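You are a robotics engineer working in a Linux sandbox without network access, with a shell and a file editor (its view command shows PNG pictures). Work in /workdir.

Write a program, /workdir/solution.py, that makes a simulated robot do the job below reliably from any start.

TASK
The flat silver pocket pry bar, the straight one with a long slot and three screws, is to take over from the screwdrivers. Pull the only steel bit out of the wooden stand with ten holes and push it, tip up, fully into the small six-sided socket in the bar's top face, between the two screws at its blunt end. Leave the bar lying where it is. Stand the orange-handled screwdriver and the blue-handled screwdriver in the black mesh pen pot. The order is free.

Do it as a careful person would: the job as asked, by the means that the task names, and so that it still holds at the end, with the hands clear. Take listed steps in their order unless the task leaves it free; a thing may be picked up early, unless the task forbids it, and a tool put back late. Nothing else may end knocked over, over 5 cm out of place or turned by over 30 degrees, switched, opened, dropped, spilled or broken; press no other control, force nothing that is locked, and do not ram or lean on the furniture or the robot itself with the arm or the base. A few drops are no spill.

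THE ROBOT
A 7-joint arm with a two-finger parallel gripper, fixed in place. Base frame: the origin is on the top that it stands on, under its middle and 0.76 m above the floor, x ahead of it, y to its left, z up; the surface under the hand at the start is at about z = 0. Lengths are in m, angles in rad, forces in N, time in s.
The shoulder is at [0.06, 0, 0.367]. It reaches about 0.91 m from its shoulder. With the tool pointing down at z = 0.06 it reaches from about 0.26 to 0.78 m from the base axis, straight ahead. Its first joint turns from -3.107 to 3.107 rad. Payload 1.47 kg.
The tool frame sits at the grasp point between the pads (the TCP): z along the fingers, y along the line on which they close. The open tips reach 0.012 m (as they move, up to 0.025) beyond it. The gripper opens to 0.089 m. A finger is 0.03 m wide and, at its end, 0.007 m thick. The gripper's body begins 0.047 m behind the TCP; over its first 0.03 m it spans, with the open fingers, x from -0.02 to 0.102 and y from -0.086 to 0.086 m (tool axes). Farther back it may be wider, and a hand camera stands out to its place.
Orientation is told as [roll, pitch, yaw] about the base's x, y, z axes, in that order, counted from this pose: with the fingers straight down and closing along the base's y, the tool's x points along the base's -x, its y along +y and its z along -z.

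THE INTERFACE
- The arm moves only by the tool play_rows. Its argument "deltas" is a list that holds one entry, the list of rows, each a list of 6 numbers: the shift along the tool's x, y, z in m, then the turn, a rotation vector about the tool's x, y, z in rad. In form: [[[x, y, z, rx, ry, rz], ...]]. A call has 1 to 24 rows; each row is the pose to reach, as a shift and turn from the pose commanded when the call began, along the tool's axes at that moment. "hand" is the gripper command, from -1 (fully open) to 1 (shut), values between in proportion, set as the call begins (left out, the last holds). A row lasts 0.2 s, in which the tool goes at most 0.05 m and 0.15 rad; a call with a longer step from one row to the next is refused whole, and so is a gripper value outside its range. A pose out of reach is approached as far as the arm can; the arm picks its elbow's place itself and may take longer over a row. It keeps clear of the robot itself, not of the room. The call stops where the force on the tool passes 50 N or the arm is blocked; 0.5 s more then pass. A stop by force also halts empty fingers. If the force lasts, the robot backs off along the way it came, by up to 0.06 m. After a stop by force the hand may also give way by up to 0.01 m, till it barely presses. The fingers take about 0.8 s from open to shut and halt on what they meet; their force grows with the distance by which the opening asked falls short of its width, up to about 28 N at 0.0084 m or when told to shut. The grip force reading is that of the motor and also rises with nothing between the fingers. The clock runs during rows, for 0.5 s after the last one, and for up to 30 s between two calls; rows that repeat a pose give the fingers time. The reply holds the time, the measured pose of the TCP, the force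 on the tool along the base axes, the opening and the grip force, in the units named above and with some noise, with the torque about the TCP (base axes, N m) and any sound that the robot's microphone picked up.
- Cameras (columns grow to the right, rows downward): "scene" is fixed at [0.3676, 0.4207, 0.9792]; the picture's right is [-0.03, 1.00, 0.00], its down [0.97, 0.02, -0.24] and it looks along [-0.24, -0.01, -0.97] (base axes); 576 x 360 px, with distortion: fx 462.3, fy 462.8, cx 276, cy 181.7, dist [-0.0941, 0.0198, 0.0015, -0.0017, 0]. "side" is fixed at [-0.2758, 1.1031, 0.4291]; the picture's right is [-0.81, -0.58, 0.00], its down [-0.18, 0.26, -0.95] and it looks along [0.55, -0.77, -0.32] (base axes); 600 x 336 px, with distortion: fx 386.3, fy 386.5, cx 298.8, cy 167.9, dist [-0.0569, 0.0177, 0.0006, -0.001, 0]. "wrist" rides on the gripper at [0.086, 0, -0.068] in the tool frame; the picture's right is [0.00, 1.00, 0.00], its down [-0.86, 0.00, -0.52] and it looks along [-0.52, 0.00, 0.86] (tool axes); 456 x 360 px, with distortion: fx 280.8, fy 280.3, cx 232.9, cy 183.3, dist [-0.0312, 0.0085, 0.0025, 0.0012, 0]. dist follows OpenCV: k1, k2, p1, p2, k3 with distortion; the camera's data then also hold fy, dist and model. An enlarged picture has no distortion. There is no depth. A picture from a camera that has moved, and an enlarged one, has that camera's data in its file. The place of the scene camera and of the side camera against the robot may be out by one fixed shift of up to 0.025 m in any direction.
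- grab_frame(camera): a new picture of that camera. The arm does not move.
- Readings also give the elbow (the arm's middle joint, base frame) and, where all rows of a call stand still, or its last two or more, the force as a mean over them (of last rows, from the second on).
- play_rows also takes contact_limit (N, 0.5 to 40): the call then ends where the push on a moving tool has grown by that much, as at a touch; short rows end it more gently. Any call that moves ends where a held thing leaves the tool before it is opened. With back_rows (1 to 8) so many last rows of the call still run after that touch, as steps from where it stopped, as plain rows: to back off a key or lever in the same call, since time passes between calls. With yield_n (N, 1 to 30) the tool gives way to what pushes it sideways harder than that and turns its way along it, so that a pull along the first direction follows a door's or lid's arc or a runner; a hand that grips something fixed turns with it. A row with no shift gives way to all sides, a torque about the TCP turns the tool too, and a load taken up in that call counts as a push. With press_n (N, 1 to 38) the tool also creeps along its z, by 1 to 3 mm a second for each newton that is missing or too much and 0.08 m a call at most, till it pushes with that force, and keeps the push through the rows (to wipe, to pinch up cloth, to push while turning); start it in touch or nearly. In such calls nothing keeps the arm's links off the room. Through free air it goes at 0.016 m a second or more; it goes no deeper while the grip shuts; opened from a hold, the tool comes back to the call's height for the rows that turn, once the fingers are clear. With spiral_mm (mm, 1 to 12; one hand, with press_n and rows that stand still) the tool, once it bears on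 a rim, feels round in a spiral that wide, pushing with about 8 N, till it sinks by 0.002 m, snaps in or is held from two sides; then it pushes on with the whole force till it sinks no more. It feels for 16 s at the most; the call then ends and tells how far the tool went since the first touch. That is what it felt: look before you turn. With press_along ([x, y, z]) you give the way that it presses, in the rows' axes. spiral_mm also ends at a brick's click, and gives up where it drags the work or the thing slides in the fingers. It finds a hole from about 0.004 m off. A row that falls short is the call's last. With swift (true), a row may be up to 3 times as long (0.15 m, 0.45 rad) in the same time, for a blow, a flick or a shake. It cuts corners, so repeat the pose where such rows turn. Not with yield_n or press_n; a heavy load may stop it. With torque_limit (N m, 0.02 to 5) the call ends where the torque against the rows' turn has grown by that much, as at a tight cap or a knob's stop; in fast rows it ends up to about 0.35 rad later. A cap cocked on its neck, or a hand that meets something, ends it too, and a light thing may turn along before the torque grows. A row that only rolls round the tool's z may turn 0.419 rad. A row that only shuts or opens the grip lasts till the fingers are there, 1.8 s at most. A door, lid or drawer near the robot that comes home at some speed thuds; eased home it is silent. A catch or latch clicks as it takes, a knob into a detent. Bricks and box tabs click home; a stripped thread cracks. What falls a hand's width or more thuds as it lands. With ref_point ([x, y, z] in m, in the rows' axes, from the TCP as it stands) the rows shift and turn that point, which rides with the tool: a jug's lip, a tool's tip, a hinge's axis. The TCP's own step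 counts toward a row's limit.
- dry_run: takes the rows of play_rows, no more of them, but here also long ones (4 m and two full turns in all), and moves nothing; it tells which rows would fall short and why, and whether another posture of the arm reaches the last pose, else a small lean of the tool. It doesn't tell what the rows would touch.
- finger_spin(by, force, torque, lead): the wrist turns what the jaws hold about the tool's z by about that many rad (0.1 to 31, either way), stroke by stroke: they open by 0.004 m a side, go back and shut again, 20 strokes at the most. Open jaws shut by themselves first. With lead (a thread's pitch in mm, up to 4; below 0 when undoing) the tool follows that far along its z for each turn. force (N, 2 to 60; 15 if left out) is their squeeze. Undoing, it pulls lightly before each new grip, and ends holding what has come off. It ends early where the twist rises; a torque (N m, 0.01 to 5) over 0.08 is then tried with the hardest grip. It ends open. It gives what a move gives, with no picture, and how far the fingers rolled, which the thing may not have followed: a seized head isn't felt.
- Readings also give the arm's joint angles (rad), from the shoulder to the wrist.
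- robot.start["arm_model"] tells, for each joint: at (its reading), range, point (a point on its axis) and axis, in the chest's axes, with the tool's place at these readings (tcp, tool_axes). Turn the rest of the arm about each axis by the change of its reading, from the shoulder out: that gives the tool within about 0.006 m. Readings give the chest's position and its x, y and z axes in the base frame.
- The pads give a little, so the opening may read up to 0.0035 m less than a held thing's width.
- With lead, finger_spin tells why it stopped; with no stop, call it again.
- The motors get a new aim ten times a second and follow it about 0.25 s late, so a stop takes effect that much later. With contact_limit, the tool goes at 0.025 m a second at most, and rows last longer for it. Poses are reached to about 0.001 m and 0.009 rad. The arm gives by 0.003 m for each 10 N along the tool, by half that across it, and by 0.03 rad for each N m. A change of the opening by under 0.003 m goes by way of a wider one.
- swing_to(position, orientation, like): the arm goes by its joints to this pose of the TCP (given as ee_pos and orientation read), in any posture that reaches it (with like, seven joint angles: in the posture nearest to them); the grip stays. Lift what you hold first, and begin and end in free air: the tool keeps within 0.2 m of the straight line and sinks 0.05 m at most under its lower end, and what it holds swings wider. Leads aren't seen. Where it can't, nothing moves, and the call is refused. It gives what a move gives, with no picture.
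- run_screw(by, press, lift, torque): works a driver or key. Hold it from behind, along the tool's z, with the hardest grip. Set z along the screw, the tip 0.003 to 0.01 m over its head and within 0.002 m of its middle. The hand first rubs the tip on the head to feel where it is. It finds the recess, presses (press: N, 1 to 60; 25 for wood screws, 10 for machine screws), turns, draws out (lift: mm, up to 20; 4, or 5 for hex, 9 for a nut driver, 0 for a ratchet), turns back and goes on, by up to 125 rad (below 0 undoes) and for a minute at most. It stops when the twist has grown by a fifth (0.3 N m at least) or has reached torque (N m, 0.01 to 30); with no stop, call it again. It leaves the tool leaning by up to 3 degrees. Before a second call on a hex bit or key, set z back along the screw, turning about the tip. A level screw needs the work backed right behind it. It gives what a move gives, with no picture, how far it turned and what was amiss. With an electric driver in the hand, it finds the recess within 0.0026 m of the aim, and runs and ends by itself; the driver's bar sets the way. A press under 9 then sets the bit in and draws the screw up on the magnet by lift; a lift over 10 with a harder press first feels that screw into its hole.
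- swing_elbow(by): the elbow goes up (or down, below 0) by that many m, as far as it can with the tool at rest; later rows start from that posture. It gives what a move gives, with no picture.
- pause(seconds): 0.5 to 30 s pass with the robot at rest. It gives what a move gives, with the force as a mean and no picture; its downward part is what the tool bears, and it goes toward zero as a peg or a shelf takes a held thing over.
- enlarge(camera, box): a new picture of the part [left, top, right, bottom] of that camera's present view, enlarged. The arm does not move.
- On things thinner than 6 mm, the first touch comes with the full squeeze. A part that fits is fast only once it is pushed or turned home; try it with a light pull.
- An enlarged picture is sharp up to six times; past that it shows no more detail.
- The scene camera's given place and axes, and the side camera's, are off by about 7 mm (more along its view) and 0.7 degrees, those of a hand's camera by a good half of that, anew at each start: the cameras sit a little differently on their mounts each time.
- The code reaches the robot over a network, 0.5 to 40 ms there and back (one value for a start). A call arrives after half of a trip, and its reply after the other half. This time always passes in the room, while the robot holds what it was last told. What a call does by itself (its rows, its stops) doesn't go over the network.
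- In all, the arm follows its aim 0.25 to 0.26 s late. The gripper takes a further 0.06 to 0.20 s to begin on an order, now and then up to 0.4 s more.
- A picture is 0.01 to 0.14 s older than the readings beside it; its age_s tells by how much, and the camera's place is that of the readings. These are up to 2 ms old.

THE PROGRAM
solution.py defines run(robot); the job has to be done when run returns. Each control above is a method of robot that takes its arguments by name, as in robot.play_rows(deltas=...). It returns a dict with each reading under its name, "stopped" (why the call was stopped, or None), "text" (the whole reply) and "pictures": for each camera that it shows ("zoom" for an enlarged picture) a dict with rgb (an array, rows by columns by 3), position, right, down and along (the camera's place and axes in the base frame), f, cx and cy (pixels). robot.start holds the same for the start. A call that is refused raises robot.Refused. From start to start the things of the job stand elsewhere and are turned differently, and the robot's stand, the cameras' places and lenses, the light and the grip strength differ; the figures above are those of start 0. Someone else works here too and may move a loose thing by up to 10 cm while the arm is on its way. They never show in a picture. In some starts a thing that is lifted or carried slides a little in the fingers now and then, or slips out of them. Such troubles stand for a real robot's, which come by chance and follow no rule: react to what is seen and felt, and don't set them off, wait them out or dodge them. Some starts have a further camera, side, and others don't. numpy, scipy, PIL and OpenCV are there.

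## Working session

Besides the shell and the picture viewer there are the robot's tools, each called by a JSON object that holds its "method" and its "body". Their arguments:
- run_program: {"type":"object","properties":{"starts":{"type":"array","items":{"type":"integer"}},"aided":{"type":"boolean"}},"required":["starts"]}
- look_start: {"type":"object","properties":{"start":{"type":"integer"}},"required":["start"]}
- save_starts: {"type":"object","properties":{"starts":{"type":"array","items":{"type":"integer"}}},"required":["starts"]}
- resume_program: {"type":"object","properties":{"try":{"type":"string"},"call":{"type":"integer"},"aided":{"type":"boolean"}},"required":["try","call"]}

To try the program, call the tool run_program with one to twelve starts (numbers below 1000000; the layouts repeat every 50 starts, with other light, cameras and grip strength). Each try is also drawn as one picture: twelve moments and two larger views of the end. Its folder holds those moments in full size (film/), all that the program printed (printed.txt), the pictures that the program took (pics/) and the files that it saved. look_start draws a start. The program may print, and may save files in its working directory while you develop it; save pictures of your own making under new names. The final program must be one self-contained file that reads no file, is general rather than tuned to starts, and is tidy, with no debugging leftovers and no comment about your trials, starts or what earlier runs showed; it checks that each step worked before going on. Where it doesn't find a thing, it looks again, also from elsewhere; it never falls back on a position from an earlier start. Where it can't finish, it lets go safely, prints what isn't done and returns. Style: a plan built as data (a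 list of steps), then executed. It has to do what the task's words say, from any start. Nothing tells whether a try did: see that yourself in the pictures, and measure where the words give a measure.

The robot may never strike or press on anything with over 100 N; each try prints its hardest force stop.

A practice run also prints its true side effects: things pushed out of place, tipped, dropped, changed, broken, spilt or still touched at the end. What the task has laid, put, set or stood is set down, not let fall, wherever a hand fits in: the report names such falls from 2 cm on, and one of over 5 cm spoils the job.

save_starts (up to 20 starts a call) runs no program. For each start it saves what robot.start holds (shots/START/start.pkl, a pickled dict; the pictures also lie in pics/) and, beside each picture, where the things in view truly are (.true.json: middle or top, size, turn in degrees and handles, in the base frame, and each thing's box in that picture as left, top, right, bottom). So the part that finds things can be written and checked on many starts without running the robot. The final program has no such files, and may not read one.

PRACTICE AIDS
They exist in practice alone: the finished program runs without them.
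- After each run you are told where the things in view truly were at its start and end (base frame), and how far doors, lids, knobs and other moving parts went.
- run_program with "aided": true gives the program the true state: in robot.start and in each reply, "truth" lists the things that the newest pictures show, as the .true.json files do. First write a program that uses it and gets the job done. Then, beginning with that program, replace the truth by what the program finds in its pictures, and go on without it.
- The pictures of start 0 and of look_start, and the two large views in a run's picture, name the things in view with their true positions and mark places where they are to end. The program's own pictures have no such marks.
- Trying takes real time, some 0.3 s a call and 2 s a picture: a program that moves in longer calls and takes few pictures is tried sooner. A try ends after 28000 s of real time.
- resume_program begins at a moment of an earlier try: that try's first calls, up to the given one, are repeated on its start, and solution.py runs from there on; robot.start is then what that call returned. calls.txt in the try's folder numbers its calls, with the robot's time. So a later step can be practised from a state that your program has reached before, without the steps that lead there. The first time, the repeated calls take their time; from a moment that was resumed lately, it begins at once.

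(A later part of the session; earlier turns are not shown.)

```bash
cd /workdir; cat src/00_head.py src/10_geometry.py src/20_arm.py
```

```text
"""Seat the steel bit in the pry bar's socket and stand the two screwdrivers in the pen pot.

Things are found by matching their outlines in top-down maps made from the cameras' pictures: roughly with
the scene camera, then closely with the wrist camera. Hand poses are chosen from many candidates by reach
and clearance. The job is the list of steps in PLAN; every step is checked and, if need be, done again.
Lengths are in m, angles in rad, forces in N.
"""
from collections import namedtuple
from contextlib import suppress
from itertools import product

import cv2
import numpy as np
from scipy.optimize import least_squares
from scipy.spatial import ConvexHull
from scipy.spatial.distance import cdist
from scipy.spatial.transform import Rotation

# The hand and the arm.
FULL_OPEN = 0.089
FINGER_REACH = 0.025        # finger tips beyond the TCP, with the jaws nearly shut
FINGER_HALF_WIDTH = 0.015
FINGER_THICKNESS = 0.007
STRETCHED = 0.5             # elbow angle below which the arm counts as fully stretched

# The things of the job.
STAND_TOP = 0.019
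STAND_HOLES = np.array([(0.024 * i, y, 0.0) for i in range(-2, 3) for y in (0.013, -0.013)])
BIT_LENGTH = 0.025
BIT_RADIUS = 0.0032         # to its flats
BIT_MIDDLE = np.array([BIT_LENGTH / 2, 0.0, 0.0])      # of a lying bit, whose x runs from its foot to its tip
BIT_SUNK = 0.009            # depth of the stand's holes
BIT_OUT = 0.0096            # how far the held bit's foot stands out beyond the finger tips
BAR_TOP = 0.0095
SOCKET = np.array([0.053, 0.0, 0.0])
SOCKET_MOUTH = 0.0075       # across flats
SOCKET_FLOOR = 0.0028
DRIVER_AXIS = 0.0115        # height of a lying screwdriver's axis
DRIVER_TIP = 0.086          # from its middle
DRIVER_PROFILE = np.array([(-0.086, 0.008), (-0.081, 0.0125), (-0.033, 0.0128), (-0.017, 0.0092), (-0.007, 0.009),
                           (0.002, 0.011), (0.006, 0.011), (0.0061, 0.003), (0.086, 0.003)])
POT_HEIGHT = 0.098
POT_RADIUS = 0.04
POT_FLOOR = 0.006

Grip = namedtuple("Grip", "pose opening widths")    # the tool in the thing's frame, the opening before and its range after
Held = namedtuple("Held", "name pose grip")         # with the thing's pose in the tool frame
Step = namedtuple("Step", "title actions check subject")


class Snag(Exception):
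    """Something did not work out as intended; the step may be tried again."""


UP = np.array([0.0, 0.0, 1.0])
TOOL_DOWN = np.diag([-1.0, 1.0, -1.0])


def unit(v):
    return v / np.linalg.norm(v, axis=-1, keepdims=True)


def heading(angle):
    """Level unit vector(s) at an angle from the base's x."""
    return np.stack([np.cos(angle), np.sin(angle), np.zeros_like(angle)], -1)


def bearing(v):
    return np.arctan2(v[..., 1], v[..., 0])


def wrap(angle, period=2 * np.pi):
    return (angle + period / 2) % period - period / 2


def turn(axis, angle):
    return Rotation.from_rotvec(np.asarray(axis) * np.asarray(angle)[..., None]).as_matrix()


def pose(position, axes):
    T = np.eye(4)
    T[:3, :3], T[:3, 3] = axes, position
    return T


def frame(position, x, z):
    return pose(position, np.c_[x, np.cross(z, x), z])


def shifted(T, by):
    return pose(T[:3, 3] + by, T[:3, :3])


def carry(T, points):
    """Points given in the frame(s) T, expressed in the frame that T is given in."""
    return np.asarray(points) @ np.swapaxes(T[..., :3, :3], -1, -2) + (T[..., None, :3, 3] if T.ndim > 2 else T[:3, 3])


def level(position, z, yaw=0.0):
    """A thing's frame, flat at a height."""
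    return pose([position[0], position[1], z], turn(UP, yaw))


def onto_level(origin, through, z):
    """Where the lines from an origin through points meet a height."""
    return origin + (through - origin) * (z - origin[..., 2:]) / (through - origin)[..., 2:]


def upright(position, yaw):
    """Tool pose with the fingers straight down."""
    return pose(position, turn(UP, yaw) @ TOOL_DOWN)


class Kinematics:
    """Batched forward and inverse kinematics, built from the robot's own arm model."""

    def __init__(self, start):
        model = start["arm_model"]
        chest = pose(start["chest position"], np.array(start["chest axes"]).T)
        self.zero = np.array(model["at"])
        self.low, self.high = np.array(model["range"]).T
        self.points = carry(chest, model["point"])
        self.axes = unit(np.array(model["axis"]) @ chest[:3, :3].T)
        self.tool = chest @ pose(model["tcp"], Rotation.from_matrix(np.array(model["tool_axes"]).T).as_matrix())
        self.shoulder = self.points[1]

    def forward(self, q):
        """Tool poses, joint points and joint axes for joint angles of shape (n, 7)."""
        R, p = np.tile(np.eye(3), (len(q), 1, 1)), np.zeros((len(q), 3))
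        points, axes = [], []
        for j in range(7):
            points.append(R @ self.points[j] + p)
            axes.append(R @ self.axes[j])
            R = R @ turn(self.axes[j], q[:, j] - self.zero[j])
            p = points[j] - R @ self.points[j]
        T = np.tile(np.eye(4), (len(q), 1, 1))
        T[:, :3, :3], T[:, :3, 3] = R @ self.tool[:3, :3], R @ self.tool[:3, 3] + p
        return T, np.stack(points, 1), np.stack(axes, 1)

    def solve(self, targets, q=None, rounds=30):
        """Joint angles for tool poses (n, 4, 4) and whether each is met; elbow up unless seeds are given."""
        fresh = q is None
        if fresh:
            q = np.tile([0.0, 0.5, 0.0, 1.7, 0.0, 0.9, 0.0], (len(targets), 1))
            q[:, 0] = bearing(targets[:, :3, 3] - 0.2 * targets[:, :3, 2] - self.shoulder)
            spin = np.swapaxes(self.forward(q)[0][:, :3, :3], 1, 2) @ targets[:, :3, :3]
            q[:, 6] = np.arctan2(spin[:, 1, 0] - spin[:, 0, 1], spin[:, 0, 0] + spin[:, 1, 1])
        for i in range(rounds + 1):
            T, points, axes = self.forward(q)
            twist = Rotation.from_matrix(targets[:, :3, :3] @ np.swapaxes(T[:, :3, :3], 1, 2)).as_rotvec()
            error = np.c_[targets[:, :3, 3] - T[:, :3, 3], 0.3 * twist]
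            if i == rounds:
                break
            J = np.swapaxes(np.concatenate([np.cross(axes, T[:, None, :3, 3] - points), 0.3 * axes], 2), 1, 2)
            inverse = np.swapaxes(J, 1, 2) @ np.linalg.inv(J @ np.swapaxes(J, 1, 2) + 3e-4 * np.eye(6))
            drift = np.zeros_like(q)
            if fresh and i < rounds - 8:
                drift[:, [2, 4]] = -q[:, [2, 4]] * [0.25, 0.1]
            step = drift + (inverse @ (error - (J @ drift[..., None])[..., 0])[..., None])[..., 0]
            q = q + step / np.maximum(1, np.abs(step).max(1, keepdims=True) / 0.4)
            if fresh:
                q[:, 6] = wrap(q[:, 6])
            q[:, :6] = np.clip(q[:, :6], self.low[:6] + 0.05, self.high[:6] - 0.05)
            q[:, 3] = np.maximum(q[:, 3], STRETCHED)
        inside = (q[:, 6] > self.low[6] + 0.1) & (q[:, 6] < self.high[6] - 0.1)
        return q, inside & (np.linalg.norm(error, axis=1) < 0.001)


class Arm:
    """The robot's controls, in terms of tool poses in the base frame."""

    def __init__(self, robot):
        self.robot = robot
        self.model = Kinematics(robot.start)
        self.bias = np.zeros(3)     # from the position readings to the wrist camera's account of the same place
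        self.note(robot.start)

    def note(self, reply):
        self.reply = reply
        self.pose = pose(reply["ee_pos"] + self.bias, Rotation.from_euler("xyz", reply["orientation"]).as_matrix() @ TOOL_DOWN)
        self.joints = np.array(reply["joint angles"])
        self.opening = reply["opening"]

    def play(self, rows, **options):
        self.note(self.robot.play_rows(deltas=[np.asarray(rows, float).tolist()], **options))

    def offset(self, target):
        relative = np.linalg.inv(self.pose) @ target
        return np.r_[relative[:3, 3], Rotation.from_matrix(relative[:3, :3]).as_rotvec()]

    def move(self, target, step=0.02, **options):
        """Straight to a pose, by rows of at most `step`; tells whether the move was stopped."""
        for _ in range(8):
            whole = self.offset(target)
            count = int(max(np.linalg.norm(whole[:3]) / step, np.linalg.norm(whole[3:]) / 0.1)) + 1
            self.play([whole * (i + 1) / count for i in range(min(count, 24))], **options)
            if self.reply["stopped"] or count <= 24:
                break
        return bool(self.reply["stopped"])

    def reach(self, target, step=0.02, **options):
        """A move that has to arrive."""
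        self.move(target, step, **options)
        if np.linalg.norm(self.offset(target)[:3]) > 0.005:
            raise Snag("a move ended short: %s" % (self.reply["stopped"] or "out of reach"))

    def touch(self, target, step=0.001, force=2.5):
        """Feel toward a pose; tells whether something was touched."""
        return self.move(target, step, contact_limit=force)

    def aim(self, point, goal, within, tries=10):
        """Bring a point that rides with the tool over a goal; the joints move in small steps, so this may take a few tries."""
        for _ in range(tries):
            miss = (goal - carry(self.pose, point)) * [1, 1, 0]
            if np.linalg.norm(miss) < within:
                return
            self.play([np.r_[miss @ self.pose[:3, :3], 0, 0, 0]] * 2)

    def rise(self, by, step=0.02):
        self.move(shifted(self.pose, by * UP), step)

    def grip(self, width):
        self.play(np.zeros((3, 6)), hand=float(np.clip(1 - 2 * width / FULL_OPEN, -1, 1)))
        if width > 0 and abs(self.opening - width) > 0.004 or width <= 0:
            self.play(np.zeros((3, 6)))

    def rest(self, seconds=0.5):
        """Stand still; gives the mean force on the tool."""
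        self.note(self.robot.pause(seconds=seconds))
        return np.array(self.reply.get("mean force", self.reply["wrist_force"]))

    def can_follow(self, poses):
        reply = self.robot.dry_run(deltas=[[self.offset(T).tolist() for T in poses]])
        return "would fall short" not in reply["text"]

    def swing(self, joints):
        """By the joints to a posture, in pieces short enough to keep the tool near a straight line."""
        start = self.joints
        pieces = int(np.abs((joints - start) * [1, 1, 1, 1, 0.7, 0.7, 0.3]).max() / 0.9) + 1
        for i in range(pieces):
            q = start + (joints - start) * (i + 1) / pieces
            T = self.model.forward(q[None])[0][0]
            angles = Rotation.from_matrix(T[:3, :3] @ TOOL_DOWN).as_euler("xyz")
            self.note(self.robot.swing_to(position=T[:3, 3].tolist(), orientation=angles.tolist(), like=q.tolist()))
            if self.reply["stopped"]:
                raise Snag("a swing was stopped: %s" % self.reply["stopped"])


def balls(points, radius):
    points = np.atleast_2d(points)
    return np.c_[points, np.broadcast_to(radius, len(points))]


def placed(T, spheres):
    return np.c_[carry(T, spheres[:, :3]), spheres[:, 3]]


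def ring(radius, z, count):
    return heading(np.linspace(0, 2 * np.pi, count, endpoint=False)) * radius + z * UP


def driver_radius(x):
    return np.interp(x, *DRIVER_PROFILE.T)


def hand_balls(opening):
    """The hand as spheres in the tool frame: (fingers, everything behind them)."""
    y = opening / 2
    fingers = [(x, s * (y + r), z, r) for s in (-1, 1) for x in (-0.011, 0, 0.011)
               for z, r in ((0.021, 0.004), (0.01, 0.005), (-0.003, 0.006), (-0.016, 0.007))]
    links = [(0, s * out, z, r) for s in (-1, 1) for out, z, r in ((y + 0.014, -0.028, 0.016), (0.7 * y + 0.038, -0.055, 0.019))]
    palm = [(x, s * out, z, r) for s in (-1, 1) for x, out, z, r in (
        (0, 0.009, -0.066, 0.025), (0, 0.03, -0.068, 0.026), (0, 0.024, -0.1, 0.032), (0, 0.016, -0.135, 0.039),
        (0, 0.045, -0.168, 0.014), (-0.047, 0.011, -0.091, 0.012), (-0.047, 0.011, -0.112, 0.012))]
    wrist = [(0, 0, -0.175, 0.042), (0, 0, -0.215, 0.042), (0, 0, -0.26, 0.045), (0.092, 0, -0.081, 0.023), (0.06, 0, -0.108, 0.014)]
    return np.array(fingers), np.array(links + palm + wrist)


_along = np.linspace(-0.078, 0.083, 15)
DRIVER_BALLS = balls(np.outer(_along, [1, 0, 0]), driver_radius(_along))
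BULK = {
    "stand": balls([(x, y, -0.008) for x in np.linspace(-0.057, 0.057, 13) for y in np.linspace(-0.021, 0.021, 4)], 0.009),
    "bar": np.vstack([balls([(x, 0, -0.005) for x in np.linspace(-0.07, 0.07, 13)], 0.009), balls(SOCKET + 0.013 * UP, 0.006)]),
    "pot": balls(np.vstack([ring(POT_RADIUS - 0.002, z, 28) for z in (-0.002, -0.025, -0.05)]), 0.002),
    "upright bit": balls([(0, 0, z) for z in (0.004, 0.012, 0.021)], 0.004),
    "lying bit": balls([(x, 0, 0) for x in (0.008, 0.014, 0.021)], 0.004),
    **{name: DRIVER_BALLS for name in ("orange", "blue", "orange in pot", "blue in pot")},
}
MOUNT = np.vstack([
    balls([(x, y, 0.05) for x in np.linspace(-0.09, 0.09, 5) for y in np.linspace(-0.09, 0.17, 6)], 0.06),
    balls([(-0.105, 0.17, z) for z in np.arange(0.1, 0.95, 0.05)], 0.045),
    balls([(0.06, 0.0, z) for z in (0.15, 0.22, 0.29, 0.36)], 0.075),
])


class Planner:
    """Chooses among hand paths by reach and clearance, and takes the arm to their starts."""

    def __init__(self, arm, things):
        self.arm, self.things = arm, things
        self.load = np.zeros((0, 4))                # what the hand holds, as spheres in the tool frame
        self.area = np.array([[0.0, 0.0, 1.0]])     # half-planes round the part of the table that is free of clutter

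    def outside(self, points):
        """How far points lie outside the work area."""
        return (points[..., :2] @ self.area[:, :2].T + self.area[:, 2]).max(-1)

    def obstacles(self, without=()):
        return np.vstack([MOUNT] + [placed(T, BULK[name]) for name, T in self.things.items() if name not in without])

    def clearance(self, q, opening, without=(), floor=-1.0):
        """Least gap for each posture: to the known things and, for all but the fingers, to any clutter round the work area."""
        T, points, _ = self.arm.model.forward(q)
        fingers, body = hand_balls(opening)
        front = np.vstack([fingers, self.load])
        forearm = [points[:, 3] + (points[:, 5] - points[:, 3]) * t for t in (0.4, 0.7, 1.0)]
        centres = np.concatenate([carry(T, front[:, :3]), carry(T, body[:, :3]), np.stack(forearm, 1)], 1)
        radii = np.r_[front[:, 3], body[:, 3], [0.055] * 3]
        lowest = np.clip(0.006 + 0.6 * self.outside(centres), 0.0, 0.09)
        lowest[:, :len(front)] = floor
        gaps = centres[..., 2] - radii - lowest
        others = self.obstacles(without)
        for i in range(len(radii)):
            gaps[:, i] = np.minimum(gaps[:, i], (cdist(centres[:, i], others[:, :3]) - others[:, 3]).min(1) - radii[i])
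        return gaps.min(1)

    def rank(self, paths, costs, opening, without=(), margin=0.003, comfort=0.02):
        """(total cost, index, first posture) of the paths that can be followed, best first."""
        paths, costs = np.array(paths), np.array(costs, float)
        alive = np.arange(len(paths))
        gap, strain = np.full(len(paths), comfort), np.zeros(len(paths))
        q = first = None
        for k in range(paths.shape[1]):
            if not len(alive):
                return []
            before = q
            q, good = self.arm.model.solve(paths[alive, k], q, 30 if q is None else 10)
            first = q if first is None else first
            for posture in [q] if before is None else [q, (q + before) / 2]:
                gap[alive] = np.minimum(gap[alive], self.clearance(posture, opening, without))
            awkward = (np.maximum(0.8 - q[:, 3], 0) + np.maximum(q[:, 3] - 2.7, 0) + np.maximum(np.abs(q[:, 6]) - 2.7, 0)
                       + np.maximum(np.abs(q[:, 5] - 0.9) - 0.9, 0) + 0.2 * np.abs(q[:, 2]) + 0.1 * np.abs(q[:, 4]))
            strain[alive] = np.maximum(strain[alive], awkward)
            good &= gap[alive] > margin
            alive, q = alive[good], q[good]
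        total = (costs[alive] + 1.5 * strain[alive] + 2 * (1 - gap[alive] / comfort)
                 + 0.06 * np.linalg.norm(first[alive] - self.arm.joints, axis=1))
        return [(total[i], alive[i], first[alive[i]]) for i in np.argsort(total)]

    def route(self, goal):
        """Postures on the way to a goal: direct if that is clear, else with the arm lifted about its shoulder."""
        start, opening = self.arm.joints, self.arm.opening
        lift = np.array([0, -1.0, 0, 0, 0, 0, 0])
        ends = np.array([start, goal])
        front = np.vstack([hand_balls(opening)[0], self.load])
        lowest = (carry(self.arm.model.forward(ends)[0], front[:, :3])[..., 2] - front[:, 3]).min()
        needed = min(0.02, self.clearance(ends, opening).min() - 0.002)
        floor = min(0.07, lowest - 0.01) - needed
        for a, b in sorted(product((0, 0.15, 0.3, 0.5), repeat=2), key=lambda ab: sum(ab) + np.count_nonzero(ab)):
            stops = [start + a * lift] * (a > 0) + [goal + b * lift] * (b > 0) + [goal]
            way = np.vstack([np.linspace(p, q, 16) for p, q in zip([start] + stops, stops)])
            if self.clearance(way, opening, floor=floor).min() > needed:
                return stops
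        return None

    def go(self, paths, costs, opening, what, **limits):
        """Take the arm to the start of the best path that can be followed; gives that path's index."""
        for _, index, q in self.rank(paths, costs, opening, **limits)[:8]:
            stops = self.route(q)
            if stops is None:
                continue
            try:
                for stop in stops:
                    self.arm.swing(stop)
            except self.arm.robot.Refused:
                continue
            if len(paths[index]) == 1 or self.arm.can_follow(paths[index][1:]):
                return index
        raise Snag("no clear way to %s" % what)
```

```bash
cd /workdir; cat src/25_grips.py src/30_vision.py
```

```text
def side_grip(x, height, opening, widths, slant=0.0, flip=1, roll=0.0):
    """A grip across a lying rod whose axis is `height` over the lowest place that the fingers may go.

    The fingers point down and by `slant` toward the rod's tip; with flip 1 the camera is on the tip's side.
    """
    R = turn([1, 0, 0], roll) @ turn([0, 1, 0], -slant) @ np.diag([flip, -flip, -1.0])
    corner = FINGER_HALF_WIDTH * abs(R[2, 0]) + (opening / 2 + FINGER_THICKNESS) * abs(R[2, 1])
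    beyond = (corner - height) / R[2, 2]
    return Grip(pose([x, 0, 0] + (beyond - FINGER_REACH) * R[:, 2], R), opening, widths)


def handle_grip(x=-0.05, **angles):
    return side_grip(x, DRIVER_AXIS - 0.0015, 0.042, (0.017, 0.03), **angles)


def shaft_grip(x, **angles):
    return side_grip(x, DRIVER_AXIS - 0.0015, 0.015, (0.002, 0.009), **angles)


UPRIGHT_BIT_GRIP = Grip(upright((BIT_OUT + FINGER_REACH) * UP, 0.0), 0.018, (0.004, 0.009))
LYING_BIT_GRIP = side_grip(0.008 + FINGER_HALF_WIDTH, BIT_RADIUS, 0.018, (0.004, 0.009))
BIT_GRIPS = [side_grip(x, BIT_RADIUS, 0.014, (0.002, 0.009), slant, flip) for slant, x, flip
             in product((0, -0.3, 0.3, -0.55, 0.55), (0.009, 0.022, -0.006), (1, -1)) if slant == 0 or x == 0.009]
POT_GRIPS = [handle_grip(slant=slant) for slant in (0.55, 0.48, 0.65, 0.75)]
HANDLE_GRIPS = [handle_grip(slant=slant, flip=flip) for slant in (0, -0.25, 0.25, -0.5, 0.5, -0.7) for flip in (1, -1)]
SHAFT_GRIPS = [shaft_grip(x, slant=slant, flip=flip, roll=roll) for x, roll, slant, flip
               in product((0.028, 0.05), (0, -0.3, 0.3, -0.5, 0.5, -0.62, 0.62), (0, -0.25, 0.25, -0.5, 0.5), (1, -1))
               if abs(roll) + abs(slant) < 0.8]
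RESTING = {     # the best grip on a thing, and the height of its frame, when it rests on the table
    "upright bit": (UPRIGHT_BIT_GRIP, 0.0),
    "lying bit": (LYING_BIT_GRIP, BIT_RADIUS),
    "orange": (POT_GRIPS[0], DRIVER_AXIS),
    "blue": (POT_GRIPS[0], DRIVER_AXIS),
}
ENTRY_TILT = 0.3
SLIDE_WAYS = [(0.0, 0.0), (np.pi / 3, 0.8), (-np.pi / 3, 0.8), (2 * np.pi / 3, 1.2), (-2 * np.pi / 3, 1.2)]    # with their costs


def approach(T):
    """The path to a tool pose, along the fingers."""
    return [shifted(T, -back * T[:3, 2]) for back in (0.06, 0.03, 0.0)]


def bit_pose(place, foot, yaw, ahead=UP, tilt=0.0):
    """The tool pose that has the held bit's foot, a point in the tool frame, at a place and its tip tilted ahead."""
    R = turn(np.cross(UP, ahead), tilt) @ turn(UP, yaw) @ TOOL_DOWN
    return pose(place - R @ foot, R)


def bit_stances(stand):
    """Poses in which a bit that was picked up lying stands on the stand's top, between the holes, and their costs.

    The hand is then nearly level. The bit leans away from it, to keep the hand off the table, by less than would topple it.
    """
    poses, costs = [], []
    spots = carry(stand, [(x, y, 0) for x in (-0.036, -0.012, 0.012, 0.036) for y in (-0.02, 0, 0.02)] + [(-0.057, 0, 0), (0.057, 0, 0)])
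    for spot, angle, lean in product(spots, np.arange(36) * np.pi / 18, (0.2, 0.23)):
        axes = turn(UP, angle) @ turn([0, 1, 0], lean - np.pi / 2)
        poses.append(pose(spot + BIT_RADIUS * np.sin(lean) * UP, axes))
        costs.append(10 * (lean - 0.2) + 10 * np.linalg.norm(spot - stand[:3, 3]))
    return poses, costs


def leaning_driver(pot, side, lean, skew=0.0, spin=0.0, neck=0.024):
    """The pose of a screwdriver that stands tip down in the pot, its neck near the rim on one side."""
    axis = np.cos(lean) * UP + np.sin(lean) * heading(side + skew)
    tip = pot[:3, 3] + neck * heading(side) - axis * (POT_HEIGHT - POT_FLOOR) / axis[2]
    back = -heading(side + skew + spin)
    return frame(tip + DRIVER_TIP * axis, -axis, unit(back - (back @ axis) * axis))


def pot_paths(pot, inside):
    """Ways to stand a held screwdriver in the pot, as tool paths (look, over the rim, half way, floor) and their costs."""
    paths, costs = [], []
    for side, lean, skew, spin in product(np.arange(12) * np.pi / 6, (0.4, 0.3, 0.2), (0, -0.5, 0.5), (0, -0.6, 0.6)):
        driver = leaning_driver(pot, side, lean, skew, spin)
        end = driver @ np.linalg.inv(inside)
        if -end[2, 2] < 0.64:       # the camera has to look down on the rim
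            continue
        entry = shifted(end, (POT_HEIGHT + 0.02) * UP - 0.03 * driver[:3, 0] * [1, 1, 0])
        look = shifted(entry, -0.125 * unit(end[:3, 2] * [1, 1, 0]))
        paths.append([look, entry, shifted(end, (entry - end)[:3, 3] / 2), end])
        costs.append(1.5 * (0.4 - lean) + 0.8 * abs(skew) + 0.5 * abs(spin))
    return paths, costs


def project(K, camera, points):
    local = carry(np.linalg.inv(camera), points) @ K.T
    return local[..., :2] / np.maximum(local[..., 2:], 1e-6)


class View:
    """A picture with its camera's pose (x right, y down, z along the view), as given and as corrected."""

    def __init__(self, picture, correction=np.eye(4)):
        self.rgb = picture["rgb"].astype(np.float32)
        self.size = np.array(self.rgb.shape[1::-1])
        self.given = pose(picture["position"], np.c_[picture["right"], picture["down"], picture["along"]])
        self.camera = self.given @ correction
        self.K = np.array([[picture["f"], 0, picture["cx"]], [0, picture["f"], picture["cy"]], [0, 0, 1]])

    def flatten(self, plane, half, pitch):
        """The picture laid onto a frame's x-y plane, `half` cells to each side, and which cells it covers."""
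        local = np.linalg.inv(self.camera) @ plane
        cells = np.array([[pitch, 0, -half * pitch], [0, pitch, -half * pitch], [0, 0, 1]])
        H, size = self.K @ local[:3, [0, 1, 3]] @ cells, (2 * half + 1,) * 2
        shrink = pitch * self.K[0, 0] / np.linalg.norm(local[:3, 3])
        rgb = cv2.GaussianBlur(self.rgb, (0, 0), 0.4 * shrink) if shrink > 1.2 else self.rgb
        flags = cv2.WARP_INVERSE_MAP | cv2.INTER_LINEAR
        covered = cv2.warpPerspective(np.ones(rgb.shape[:2], np.float32), H, size, flags=flags)
        return cv2.warpPerspective(rgb, H, size, flags=flags, borderMode=cv2.BORDER_REPLICATE), covered

    def stands_out(self, colour, points, radius):
        """How much more of a colour there is within a radius of each point than farther out."""
        size = self.K[0, 0] * radius / np.linalg.norm(points - self.camera[:3, 3], axis=-1).mean()
        share = colour(self.rgb).astype(np.float32)
        cells = np.clip(project(self.K, self.camera, points), 0, self.size - 1).astype(int)
        return (blur(share, 0.5 * size) - blur(share, 3 * size))[cells[..., 1], cells[..., 0]]


def blur(image, sigma):
    return cv2.GaussianBlur(image, (0, 0), sigma)


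def edge_field(rgb):
    """Edge directions as (cos, sin) of twice their angle: about 1 long on a clean edge of either polarity."""
    level = blur(np.sqrt(rgb + 6) / 4.5, 0.8)
    gx, gy = cv2.Sobel(level, cv2.CV_32F, 1, 0) / 8, cv2.Sobel(level, cv2.CV_32F, 0, 1) / 8
    energy = (gx * gx + gy * gy).mean(2)
    field = np.dstack([(gx * gx - gy * gy).mean(2), 2 * (gx * gy).mean(2)])
    return field / (0.5 * energy + 1.3 * blur(energy, 2.5) + 0.012 ** 2)[..., None]


def tint(hue, spread, saturation):
    def share(rgb):
        h, s, v = cv2.split(cv2.cvtColor(blur(rgb, 0.8) / 255, cv2.COLOR_RGB2HSV))
        return (np.clip(2 - np.abs(wrap(h - hue, 360)) / spread, 0, 1) * np.clip((s - saturation) / 0.15, 0, 1)
                * np.clip(v / 0.06 - 0.5, 0, 1))
    return share


def light(rgb):
    level = rgb.min(2)
    return np.tanh((level - blur(level, 12)) / 40)


def circle(radius, x=0.0, y=0.0, corners=32):
    return ring(radius, 0, corners)[:, :2] + (x, y)


def box(left, right, half_width):
    return np.array([(left, -half_width), (right, -half_width), (right, half_width), (left, half_width)])


def stroke(points):
    """An open line, as a polygon that goes there and back."""
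    return np.vstack([points, points[-2:0:-1]])


def mirrored(profile):
    return np.vstack([profile, profile[::-1] * [1, -1]])


class Shape:
    """A thing seen from above, as marks (height, colour or None for an outline, polygons) that all have to show."""

    def __init__(self, period, *marks):
        self.period, self.marks = period, marks
        self.reach = max(np.linalg.norm(polygon, axis=1).max() for mark in marks for polygon in mark[2])

    def extent(self, T, margin=0.0):
        """Points that span the shape, with a margin, at a pose."""
        points = np.vstack([np.c_[p, np.full(len(p), z)] for z, _, polygons in self.marks for p in polygons])
        return (carry(T, points) + ring(margin, 0, 4)[:, None]).reshape(-1, 3)

    def stencil(self, mark, yaw, half, pitch):
        _, colour, polygons = mark
        polygons = [polygon @ turn(UP, yaw)[:2, :2].T / pitch + half for polygon in polygons]
        image = np.zeros((2 * half + 1, 2 * half + 1, 1 if colour else 2), np.float32)
        if colour:
            inside = cv2.fillPoly(image[..., 0], [np.rint(p * 16).astype(np.int32) for p in polygons], 1, shift=4)
            around = cv2.dilate(inside, np.ones((7, 7))) - cv2.dilate(inside, np.ones((3, 3)))
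            return (inside / inside.sum() - around / around.sum())[..., None]
        starts = np.vstack(polygons)
        sides = np.vstack([np.roll(polygon, -1, 0) for polygon in polygons]) - starts
        lengths = np.linalg.norm(sides, axis=1)
        side = np.repeat(np.arange(len(sides)), np.ceil(lengths).astype(int))
        counts = np.bincount(side)[side]
        points = starts[side] + sides[side] * ((np.arange(len(side)) - np.searchsorted(side, side) + 0.5) / counts)[:, None]
        values = -heading(2 * bearing(sides))[side, :2] * (lengths[side] / counts / lengths.sum())[:, None]
        cells, rest = points.astype(int), points % 1
        for step in product((0, 1), repeat=2):
            share = np.abs(1 - np.array(step) - rest).prod(1, keepdims=True)
            np.add.at(image, (cells[:, 1] + step[1], cells[:, 0] + step[0]), values * share)
        return image

    def scores(self, view, plane, span, pitch, yaws, pool=1):
        """The fit at each yaw and each cell within `span` cells of the plane's origin; a cell is `pool` pitches wide."""
        half = int(self.reach / pitch / pool) + 5
        total = np.ones((len(yaws), 2 * span + 1, 2 * span + 1), np.float32)
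        for mark in self.marks:
            rgb, covered = view.flatten(shifted(plane, mark[0] * plane[:3, 2]), (span + half) * pool, pitch)
            layer = (np.atleast_3d((mark[1] or edge_field)(rgb)) * covered[..., None]).astype(np.float32)
            layer = np.atleast_3d(blur(layer, 0.4 * pool)[::pool, ::pool] if pool > 1 else layer).copy()
            for i, yaw in enumerate(yaws):
                total[i] *= np.maximum(cv2.matchTemplate(layer, self.stencil(mark, yaw, half, pitch * pool), cv2.TM_CCORR), 0.02)
        return total ** (1 / len(self.marks))

    def search(self, view, plane, radius, pitch, swing=np.pi, count=1):
        """The best fits near a pose and in its plane, as (score, pose)."""
        pool = 2 if radius > 25 * pitch else 1
        cell = pool * pitch
        step, span = 2 * cell / self.reach, int(radius / cell) + 1
        if swing >= self.period / 2:
            yaws = np.linspace(0, self.period, int(self.period / step) + 1, endpoint=False)
        else:
            yaws = np.arange(-np.ceil(swing / step), np.ceil(swing / step) + 1) * step
        total = self.scores(view, plane, span, pitch, yaws, pool)
        best, fits = total.max(0), []
        for _ in range(count):
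            row, column = np.unravel_index(best.argmax(), best.shape)
            guess = pose([(column - span) * cell, (row - span) * cell, 0], turn(UP, yaws[total[:, row, column].argmax()]))
            fits.append(self.polish(view, plane @ guess, pitch, pool + 1))
            cv2.circle(best, (int(column), int(row)), int(0.6 * self.reach / cell), -1, -1)
        return sorted(fits, key=lambda fit: -fit[0])

    def polish(self, view, plane, pitch, span):
        step = pitch / self.reach
        total = self.scores(view, plane, span, pitch, np.arange(-span, span + 1) * step if self.period else np.zeros(1))
        top = np.array(np.unravel_index(total.argmax(), total.shape))
        place = top - (np.array(total.shape) - 1) / 2
        for axis, ahead in enumerate(np.eye(3, dtype=int)):
            if 0 < top[axis] < total.shape[axis] - 1:
                a, b, c = (total[tuple(top + k * ahead)] for k in (-1, 0, 1))
                place[axis] += (a - c) / (2 * (a - 2 * b + c) - 1e-9)
        return float(total.max()), plane @ pose([place[2] * pitch, place[1] * pitch, 0], turn(UP, place[0] * step))


COLOURS = {"orange": tint(12, 9, 0.45), "blue": tint(212, 28, 0.2)}
HANDLES = {name: Shape(2 * np.pi, (0, None, [mirrored(DRIVER_PROFILE[:7])]), (0, colour, [mirrored(DRIVER_PROFILE[:4])]))
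           for name, colour in COLOURS.items()}
SHAFT = Shape(2 * np.pi, (0, None, [box(0.006, DRIVER_TIP, 0.003)]))
RIM = Shape(0, (0, None, [circle(POT_RADIUS)]))
BAR_OUTLINE = np.array([(-63, 9), (-63, -9), (30, -9), (78, -9), (78, -2.5), (67.3, -2.5), (67.3, 2.5), (78, 2.5), (78, 9),
                        (47.3, 9), (48.8, 5.8), (47, 3.3), (43, 1.6), (32, 9)]) / 1000
BAR_SCREWS = [circle(0.0041, -0.049), circle(0.0041, 0.0365, -0.001), circle(0.0041, 0.0616)]
BAR_SLOT = box(-0.037, 0.024, 0.004)
HEXAGON = circle(SOCKET_MOUTH / np.sqrt(3), corners=6)[:, ::-1]
SHAPES = {
    "stand": Shape(np.pi, (0, None, [box(-0.064, 0.064, 0.028)]), (0, None, [circle(0.0041, x, y) for x, y, _ in STAND_HOLES])),
    "bar": Shape(2 * np.pi, (0, None, [BAR_OUTLINE]), (0, light, [box(-0.063, 0.007, 0.009)]),
                 (0, light, [box(0.007, 0.078, 0.009)]),
                 (0, None, [box(x, x, 0.008) for x in (-0.078, -0.063, 0.078)]),
                 (0, None, BAR_SCREWS + [HEXAGON + SOCKET[:2], BAR_SLOT])),
    "pot": Shape(0, *RIM.marks, (POT_FLOOR - POT_HEIGHT, None, [circle(POT_RADIUS - 0.001)])),
    **{name: Shape(2 * np.pi, *handle.marks, *SHAFT.marks) for name, handle in HANDLES.items()},
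}
BIT_PROFILE = np.array([(0, 3.5), (12.5, 3.5), (13, 3.1), (16, 3.1), (19, 1.6), (25, 1.6)]) / 1000
LYING_BIT = Shape(2 * np.pi, (0, None, [stroke(BIT_PROFILE[:4])]), (0, None, [stroke(BIT_PROFILE[:4] * [1, -1])]),
                  (0, None, [stroke(mirrored(BIT_PROFILE[3:]))]), (0, None, [box(0, 0, 0.003), box(BIT_LENGTH, BIT_LENGTH, 0.0015)]))
BAR_DETAILS = Shape(2 * np.pi, *[(0, None, [polygon]) for polygon in [*BAR_SCREWS, BAR_SLOT, stroke(BAR_OUTLINE[3:9]), stroke(BAR_OUTLINE[9:])]])
HOLE = Shape(0, (0, None, [circle(0.0041)]))
STAR = Shape(np.pi / 3, (0, None, [circle(1, corners=24) * np.tile([0.00172, 0.00145, 0.00125, 0.00145], 6)[:, None]]))
FOOT = Shape(0, (0, None, [stroke(0.0034 * heading(np.linspace(-0.9, 0.9, 9))[:, :2])]))
MOUTH = Shape(np.pi / 3, (0, None, [HEXAGON]))
BLUNT_END = Shape(2 * np.pi, (0, None, [screw - SOCKET[:2] for screw in BAR_SCREWS[1:]]),
                  (0, None, [stroke(BAR_OUTLINE[2:]) - SOCKET[:2]]))
LEVELS = {"stand": STAND_TOP, "bar": BAR_TOP, "pot": POT_HEIGHT, "orange": DRIVER_AXIS, "blue": DRIVER_AXIS}
```

```bash
cd /workdir; cat src/40_eyes.py src/45_hand.py
```

```text
SURE = {"stand": 0.45, "bar": 0.43, "pot": 0.33, "orange": 0.42, "blue": 0.36}


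class Eyes:
    """Takes pictures, and keeps the places of the things and the wrist camera's calibration up to date."""

    def __init__(self, arm, planner):
        self.arm, self.planner, self.things = arm, planner, planner.things
        self.lenses = {name: View(picture) for name, picture in arm.robot.start["pictures"].items()}
        self.mount = np.linalg.inv(arm.pose) @ self.lenses["wrist"].given
        self.corrections = {name: np.eye(4) for name in self.lenses}

    def shoot(self, points=None, camera="wrist"):
        """A new picture, enlarged round the given points."""
        lens, correction = self.lenses[camera], self.corrections[camera]
        half = middle = lens.size / 2
        if points is not None:
            uv = project(lens.K, (self.arm.pose @ self.mount if camera == "wrist" else lens.given) @ correction, points)
            half = half * np.clip((np.ptp(uv, axis=0) / lens.size).max(), 1 / 6, 1)
            middle = np.clip((uv.min(0) + uv.max(0)) / 2, half, lens.size - half)
        window = np.rint(np.r_[middle - half, middle + half]).astype(int).tolist()
        return View(self.arm.robot.enlarge(camera=camera, box=window)["pictures"]["zoom"], correction)

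    def in_sight(self, points, tool):
        """The share of the points that the wrist camera sees past the hand and its load, from a tool pose."""
        lens, camera = self.lenses["wrist"], self.mount @ self.corrections["wrist"]
        points = carry(np.linalg.inv(tool), points)
        inside = np.all(np.abs(project(lens.K, camera, points) / lens.size - 0.5) < 0.5, 1)
        hand = np.vstack([*hand_balls(self.arm.opening), self.planner.load])
        towards = hand[:, :3] - camera[:3, 3]
        along = unit(points - camera[:3, 3]) @ towards.T
        hidden = (along > 0.04) & ((towards ** 2).sum(1) - along ** 2 < (hand[:, 3] + 0.003) ** 2)
        return np.mean(inside & ~hidden.any(1))

    def look_at(self, point, distance=0.3, slant=0.0, yaw=None, aside=0.0, extent=None):
        """Point the wrist camera at a place; if possible at this slant from the vertical and tool yaw, with all of `extent` in sight."""
        paths, costs = [], []
        for angle, lean, far in product(np.arange(18) * np.pi / 9, (-0.12, 0.2, 0.54, 0.8), (1.0, 1.25)):
            T = upright(np.zeros(3), angle) @ pose(np.zeros(3), turn([0, 1, 0], 0.54 - lean))
            T = shifted(T, point - carry(T @ self.mount, unit(np.array([aside, -0.12, 1.0])) * distance * far))
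            paths.append([T])
            costs.append(abs(lean - 0.12 - slant) + (far - 1) + (0 if yaw is None else abs(wrap(angle - yaw)))
                         + (0 if extent is None else 5 * (1 - self.in_sight(extent, T))))
        self.planner.go(paths, costs, self.arm.opening, "look at a thing", margin=0.02, comfort=0.04)
        self.arm.rest()

    def confirm(self, name, guess, camera="wrist"):
        """Check a guess in an enlargement; notes the thing's pose if it is there."""
        view = self.shoot(SHAPES[name].extent(guess, 0.022), camera)
        score, fit = SHAPES[name].search(view, guess, 0.018, 0.001, 0.08)[0]
        if name == "bar" and score > 0.3:       # its outline alone does not tell its ends apart
            fits = [BAR_DETAILS.search(view, fit @ level([0, 0], 0, yaw), 0.018, 0.0006, 0.03)[0] for yaw in (0, np.pi)]
            detail, fit = max(fits, key=lambda fit: fit[0])
            score = np.sqrt(score * detail)
        if score > SURE[name]:
            self.things[name] = fit
        return score > SURE[name]

    def spot(self, name, view, centre, radius, camera="wrist", count=2):
        """Search a wide picture for a thing, nearer places first."""
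        fits = SHAPES[name].search(view, level(centre, LEVELS[name]), radius, 0.002, count=count)
        fits.sort(key=lambda fit: 0.3 * np.linalg.norm(fit[1][:2, 3] - centre[:2]) - fit[0])
        return any(score > 0.5 * SURE[name] and self.confirm(name, guess, camera) for score, guess in fits)

    def middle(self):
        """The middle of the work: among the things found, else where the scene camera looks."""
        if len(self.things) > 1:
            return np.mean([T[:3, 3] for T in self.things.values()], 0) * [1, 1, 0]
        camera = self.lenses["scene"].given
        return onto_level(camera[:3, 3], camera[:3, 3] + camera[:3, 2], 0.0)

    def survey(self, names):
        """Find things anywhere: with the scene camera, then with both cameras from several places of the arm."""
        missing = list(names)
        for offset in [None, np.zeros(3), *ring(0.16, 0, 4)]:
            if offset is not None:
                try:
                    self.look_at(self.middle() + offset, 0.45)
                except Snag:
                    continue
            for camera in ("scene",) if offset is None else ("wrist", "scene"):
                view = self.shoot(camera=camera)
                missing = [name for name in missing if not self.spot(name, view, self.middle(), 0.44, camera, 5)]
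                if not missing:
                    return
        raise Snag("not found: %s" % ", ".join(missing))

    def refresh(self, wanted):
        """Update all the things that the wrist camera has in view; tells whether the wanted one is among them."""
        view, seen = self.shoot(), set()
        for name, T in list(self.things.items()):
            if name == wanted or name in SHAPES and self.in_sight(SHAPES[name].extent(T), self.arm.pose) > 0.9:
                score, fit = SHAPES[name].search(view, T, 0.04, 0.0015, 0.1)[0]
                if score > SURE[name] and name != wanted:
                    self.things[name] = fit
                elif score > 0.7 * SURE[name] and self.confirm(name, fit) or self.spot(name, view, T[:3, 3], 0.14):
                    seen.add(name)
        return wanted in seen

    def inspect(self, name, **how):
        """Get a thing's exact pose from close by, wherever it has gone."""
        for _ in range(3):
            if name in self.things:
                before = self.things[name]
                self.look_at(before[:3, 3], extent=SHAPES[name].extent(before, 0.008), **how)
                if not self.refresh(name):
                    how = dict(how, slant=0.4, yaw=bearing(-self.arm.pose[:3, 0]) + 2)
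                elif self.in_sight(SHAPES[name].extent(self.things[name]), self.arm.pose) > 0.85:
                    return self.things[name]
                else:
                    continue
            self.survey([name])
        raise Snag("the %s is not to be seen clearly" % name)

    def holes(self):
        """An enlargement of the stand, with the score and the place of each of its holes."""
        view = self.shoot(SHAPES["stand"].extent(self.things["stand"], 0.012))
        score, stand = SHAPES["stand"].search(view, self.things["stand"], 0.016, 0.0012, 0.06)[0]
        if score < 0.8 * SURE["stand"]:
            raise Snag("the stand is not where it was")
        self.things["stand"] = stand
        fits = [HOLE.search(view, level(hole, STAND_TOP), 0.003, 0.0003)[0] for hole in carry(stand, STAND_HOLES)]
        return view, np.array([fit[0] for fit in fits]), np.array([fit[1][:3, 3] for fit in fits])

    def align(self, tools, cameras):
        """Split the camera's offsets from the tool's readings into a part that turns with the hand and one that does not."""
        terms = np.vstack([np.c_[T[:3, :3], np.eye(3)[:, :2]] for T in tools])
        parts = np.linalg.lstsq(terms, (cameras - tools)[:, :3, 3].ravel(), rcond=None)[0]
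        self.mount[:3, 3] = parts[:3]
        self.arm.bias[:2] += parts[3:]
        self.arm.note(self.arm.reply)

    def calibrate(self):
        """Correct the wrist camera's pose so that the stand's holes lie in the same places from every side."""
        rough = dict(self.things)
        centre = self.inspect("stand")[:3, 3]
        shift = centre - rough["stand"][:3, 3]
        if np.linalg.norm(shift) < 0.04:
            self.things.update({name: shifted(T, shift) for name, T in rough.items() if self.things[name] is T})
        sights, tools, yaw = [self.holes()], [self.arm.pose], bearing(-self.arm.pose[:3, 0])
        for side, distance, aside in ((-1, 0.22, -0.35), (0, 0.165, 0.0), (1, 0.22, 0.35)):
            self.look_at(centre, distance, 0.42, yaw + 2.1 * side, aside)
            sights.append(self.holes())
            tools.append(self.arm.pose)
        given = np.array([view.given for view, _, _ in sights])
        self.align(np.array(tools), given)
        rays = np.array([carry(np.linalg.inv(view.camera), places) for view, _, places in sights])
        clear = np.array([scores > 0.75 * np.median(scores) for _, scores, _ in sights])[..., None]

        def correction(x):
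            return pose(x[:3], Rotation.from_rotvec(x[3:]).as_matrix())

        def misfit(x):
            cameras = given @ correction(x)
            places = onto_level(cameras[:, None, :3, 3], carry(cameras, rays), STAND_TOP)
            mean = (places * clear).sum(0) / np.maximum(clear.sum(0), 1)
            return np.r_[(places - mean)[clear[..., 0], :2].ravel() / 0.00015, x[:3] / 0.004, x[3:] / 0.007]

        fit = least_squares(misfit, np.zeros(6), loss="soft_l1", x_scale=0.004)
        if clear.sum() < 20 or np.percentile(np.abs(fit.fun), 80) > 3:
            raise Snag("the views of the stand do not agree")
        self.corrections["wrist"] = correction(fit.x)
        self.holes()

    def star(self, tip, radius=0.003):
        """Look closely for an upright bit's star-shaped tip; gives its score and pose."""
        self.arm.rest()
        view = self.shoot(tip + ring(0.015, 0, 4))
        return STAR.search(view, level(tip, tip[2]), radius, 0.00012)[0]

    def shows(self, shape, place, least):
        """Whether a new picture shows a shape where it is expected."""
        self.arm.rest()
        score, fit = shape.search(self.shoot(shape.extent(place, 0.012)), place, 0.006, 0.0007, 0.04)[0]
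        return score > least and np.linalg.norm(fit[:3, 3] - place[:3, 3]) < 0.006

    def socket(self, view):
        """The exact pose of the socket's mouth, if the view shows it; also updates the bar's."""
        score, end = BLUNT_END.search(view, self.things["bar"] @ pose(SOCKET, np.eye(3)), 0.007, 0.00025, 0.08)[0]
        if score < 0.25:
            return None
        score, mouth = MOUTH.search(view, end, 0.0006, 0.00012, 0.0)[0]
        socket = pose((mouth if score > 0.4 else end)[:3, 3], end[:3, :3])
        self.things["bar"] = socket @ pose(-SOCKET, np.eye(3))
        return socket

    def in_pot(self, name):
        """Whether a screwdriver stands in the pot, as seen from two sides; notes its pose if so."""
        pot = self.inspect("pot")
        options = product(np.arange(36) * np.pi / 18, (0.15, 0.3, 0.45, 0.6), (0, -0.5, 0.5), (0.028, 0.018))
        drivers = np.array([leaning_driver(pot, side, lean, skew, neck=neck) for side, lean, skew, neck in options])
        handles = carry(drivers, np.outer(np.linspace(-0.078, -0.022, 8), [1, 0, 0]))
        yaw, scores = bearing(-self.arm.pose[:3, 0]), []
        for side in (-1, 1):
            self.look_at(pot[:3, 3] + 0.03 * UP, 0.26, 0.42, yaw + side * 1.2)
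            scores.append(self.shoot(handles.reshape(-1, 3)).stands_out(COLOURS[name], handles, 0.012).mean(1))
        best = np.sum(scores, 0).argmax()
        log('in pot', name, np.round(np.array(scores)[:, best], 2), mm(drivers[best][:3, 3]), np.round(drivers[best][:3, 0], 2), _T.get(_NAMES[name]))  # dev
        if min(score[best] for score in scores) < 0.15:
            return False
        self.things[name + " in pot"] = drivers[best]
        return True

    def ground(self, origin, through):
        """Where a line of sight meets the axis of a bit that lies on the stand, the bar or the table."""
        for name, half in (("stand", (0.064, 0.028)), ("bar", (0.078, 0.009))):
            point = onto_level(origin, through, LEVELS[name] + BIT_RADIUS)
            if name in self.things and np.all(np.abs(carry(np.linalg.inv(self.things[name]), point)[:2]) < half):
                return point
        return onto_level(origin, through, BIT_RADIUS)

    def lying_bit(self, view, guess):
        """The score and pose of a bit that lies about where a guess has it, either way round."""
        middle = self.ground(view.camera[:3, 3], carry(guess, BIT_MIDDLE))
        seeds = [level(middle, middle[2], bearing(guess[:3, 0]) + yaw) @ pose(-BIT_MIDDLE, np.eye(3)) for yaw in (0, np.pi)]
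        score, fit = max((LYING_BIT.search(view, seed, 0.007, 0.0003, 0.2)[0] for seed in seeds), key=lambda fit: fit[0])
        slot = np.abs(carry(np.linalg.inv(self.things["bar"]), carry(fit, BIT_MIDDLE)) - [-0.0065, 0, 0])
        return 0.0 if slot[0] < 0.03 and slot[1] < 0.004 else score, fit       # the bar carries bits of its own

    def comb(self, near):
        """Search the table for the loose bit, beginning near a place; notes its pose if it is found."""
        grid = near * [1, 1, 0] + np.array([(x, y, 0) for x, y in product(np.arange(-3, 4) * 0.14, repeat=2)])
        tiles = sorted(grid[self.planner.outside(grid) < 0.1], key=lambda tile: np.linalg.norm(tile - near))
        for i, tile in enumerate([tiles[0], *tiles]):
            try:
                self.look_at(tile, 0.25, yaw=bearing(-self.arm.pose[:3, 0]) + np.pi if i == 1 else None)
            except Snag:
                continue
            view = self.shoot()
            for score, guess in LYING_BIT.search(view, level(tile, BIT_RADIUS), 0.17, 0.0007, count=6):
                if score > 0.25:
                    score, fit = self.lying_bit(self.shoot(LYING_BIT.extent(guess, 0.015)), guess)
                    if score > 0.4:
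                        self.things["lying bit"] = fit
                        return True
        return False


class Hand:
    """Picks things up, keeps track of what is held, and puts it down again."""

    def __init__(self, arm, planner, eyes):
        self.arm, self.planner, self.eyes, self.things = arm, planner, eyes, planner.things
        self.held = None
        self.left_at = None     # where the last thing left the fingers

    def note(self, held):
        self.held = held
        self.planner.load = placed(held.pose, BULK[held.name]) if held else np.zeros((0, 4))

    def hold(self, name, grip):
        """Shut the fingers on a thing, and check the width between them."""
        self.arm.grip(0)
        if not grip.widths[0] < self.arm.opening < grip.widths[1]:
            raise Snag("the fingers did not get the %s" % name)
        inside = np.linalg.inv(self.arm.pose) @ self.things.pop(name)
        inside[1, 3] = 0
        self.note(Held(name, inside, grip))

    def lost(self):
        return self.arm.opening < self.held.grip.widths[0]

    def check(self):
        if self.lost():
            raise Snag("the %s slipped out of the fingers" % self.held.name)

    def release(self, name, place):
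        """Let go of the held thing, which then goes by a name at a pose, and draw the fingers back."""
        self.arm.grip(self.held.grip.opening)
        self.things[name], self.left_at = place, place[:3, 3]
        self.note(None)
        self.arm.move(approach(self.arm.pose)[0], 0.008)

    def descend(self, target):
        """Go through what should be free air."""
        self.arm.touch(target, 0.008, 4.0)
        if np.linalg.norm(self.arm.offset(target)[:3]) > 0.003:
            raise Snag("the way is not free")

    def ways_to(self, name, grips):
        """The arguments for planning a grip on a thing; earlier grips are preferred."""
        paths = [approach(self.things[name] @ grip.pose) for grip in grips]
        return dict(paths=paths, costs=np.linspace(0, 0.6, len(grips)), opening=grips[0].opening, without=(name,))

    def can_take(self, name, grips):
        return bool(self.planner.rank(**self.ways_to(name, grips)))

    def take(self, name, grips, part):
        """Pick up a lying thing; `part` is the shape of what lies between the fingers."""
        self.arm.grip(grips[0].opening)
        grip = grips[self.planner.go(what="the %s" % name, **self.ways_to(name, grips))]
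        if not self.eyes.shows(part, self.things[name], 0.2):
            raise Snag("the %s is not where it was" % name)
        target = self.things[name] @ grip.pose
        if name == "lying bit":     # so thin that the finger tips have to feel for the ground
            self.descend(shifted(target, -0.003 * target[:3, 2]))
            self.arm.grip(0.012)
            self.arm.touch(shifted(self.arm.pose, -0.008 * UP), 0.0006)
            self.arm.rise(0.0005)
        else:
            self.descend(target)
        self.hold(name, grip)
        self.arm.rise(0.045, 0.005)
        self.check()

    def free_spots(self, name, height):
        """Poses in the work area at which a thing lies clear of the others, and their costs."""
        here = carry(self.arm.pose, self.held.pose[:3, 3])
        grid = self.eyes.middle()[:2] + np.array(list(product(np.arange(-0.24, 0.25, 0.03), repeat=2)))
        spots = np.array([level(xy, height, yaw) for xy in grid[self.planner.outside(grid) < 0] for yaw in np.arange(12) * np.pi / 6])
        centres, others = carry(spots, BULK[name][:, :3]), self.planner.obstacles()
        gaps = np.min([(cdist(centres[:, i, :2], others[:, :2]) - others[:, 3]).min(1) - radius
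                       for i, radius in enumerate(BULK[name][:, 3])], 0)
        gaps = np.minimum(gaps, 0.02 - self.planner.outside(centres).max(1))
        costs = 30 * np.maximum(0.04 - gaps, 0) + np.linalg.norm(spots[:, :3, 3] - here, axis=1)
        best = [i for i in np.argsort(costs)[:700] if gaps[i] > 0.01]
        return spots[best], costs[best]

    def set_down(self, places, costs, **limits):
        """Bring the held thing to the best of several poses, feeling for the ground; gives that pose."""
        paths = [[shifted(T @ np.linalg.inv(self.held.pose), height * UP) for height in (0.045, 0.02, 0)] for T in places]
        index = self.planner.go(paths, costs, self.held.grip.opening, "a place for the %s" % self.held.name, **limits)
        self.check()
        self.descend(paths[index][1])
        self.arm.touch(shifted(paths[index][2], -0.006 * UP), 0.001)
        log('RES set down', self.held.name, mm(self.arm.pose[:3, 3] - paths[index][2][:3, 3]), self.arm.reply['wrist_force'], self.arm.reply['wrist_torque'])  # dev
        self.check()
        return places[index]

    def put_down(self):
        """Put the held thing on a free spot of the table, placed well for its next grip."""
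        grip, height = RESTING[self.held.name]
        spots, costs = self.free_spots(self.held.name, height)
        self.planner.load = np.zeros((0, 4))
        handy = self.planner.rank([approach(spot @ grip.pose) for spot in spots], costs, grip.opening)
        self.note(self.held)
        self.release(self.held.name, self.set_down([spots[i] for _, i, _ in handy], [cost for cost, _, _ in handy]))

    def recover(self):
        """After a snag: get clear of the table, with nothing in the hand."""
        self.arm.rest()
        if self.held and not self.lost():
            load = placed(self.arm.pose, self.planner.load)
            height = POT_HEIGHT + 0.02 if self.held.name in COLOURS and self.arm.pose[2, 3] > 0.09 else 0.04
            self.arm.rise(max(0.0, height - (load[:, 2] - load[:, 3]).min()), 0.008)
            with suppress(Snag):
                return self.put_down()
            if not self.lost():
                self.arm.touch(shifted(self.arm.pose, -0.3 * UP), 0.003)
        if self.held:
            place = self.arm.pose @ self.held.pose
            self.left_at = place[:3, 3]
            if self.held.name in LEVELS:
                self.things[self.held.name] = level(self.left_at, DRIVER_AXIS, bearing(place[:3, 0]))
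            self.note(None)
        if self.arm.pose[2, 3] < 0.2:
            self.arm.grip(min(self.arm.opening + 0.012, FULL_OPEN))
            self.arm.move(approach(self.arm.pose)[1], 0.008)
            self.arm.rise(0.05)
```

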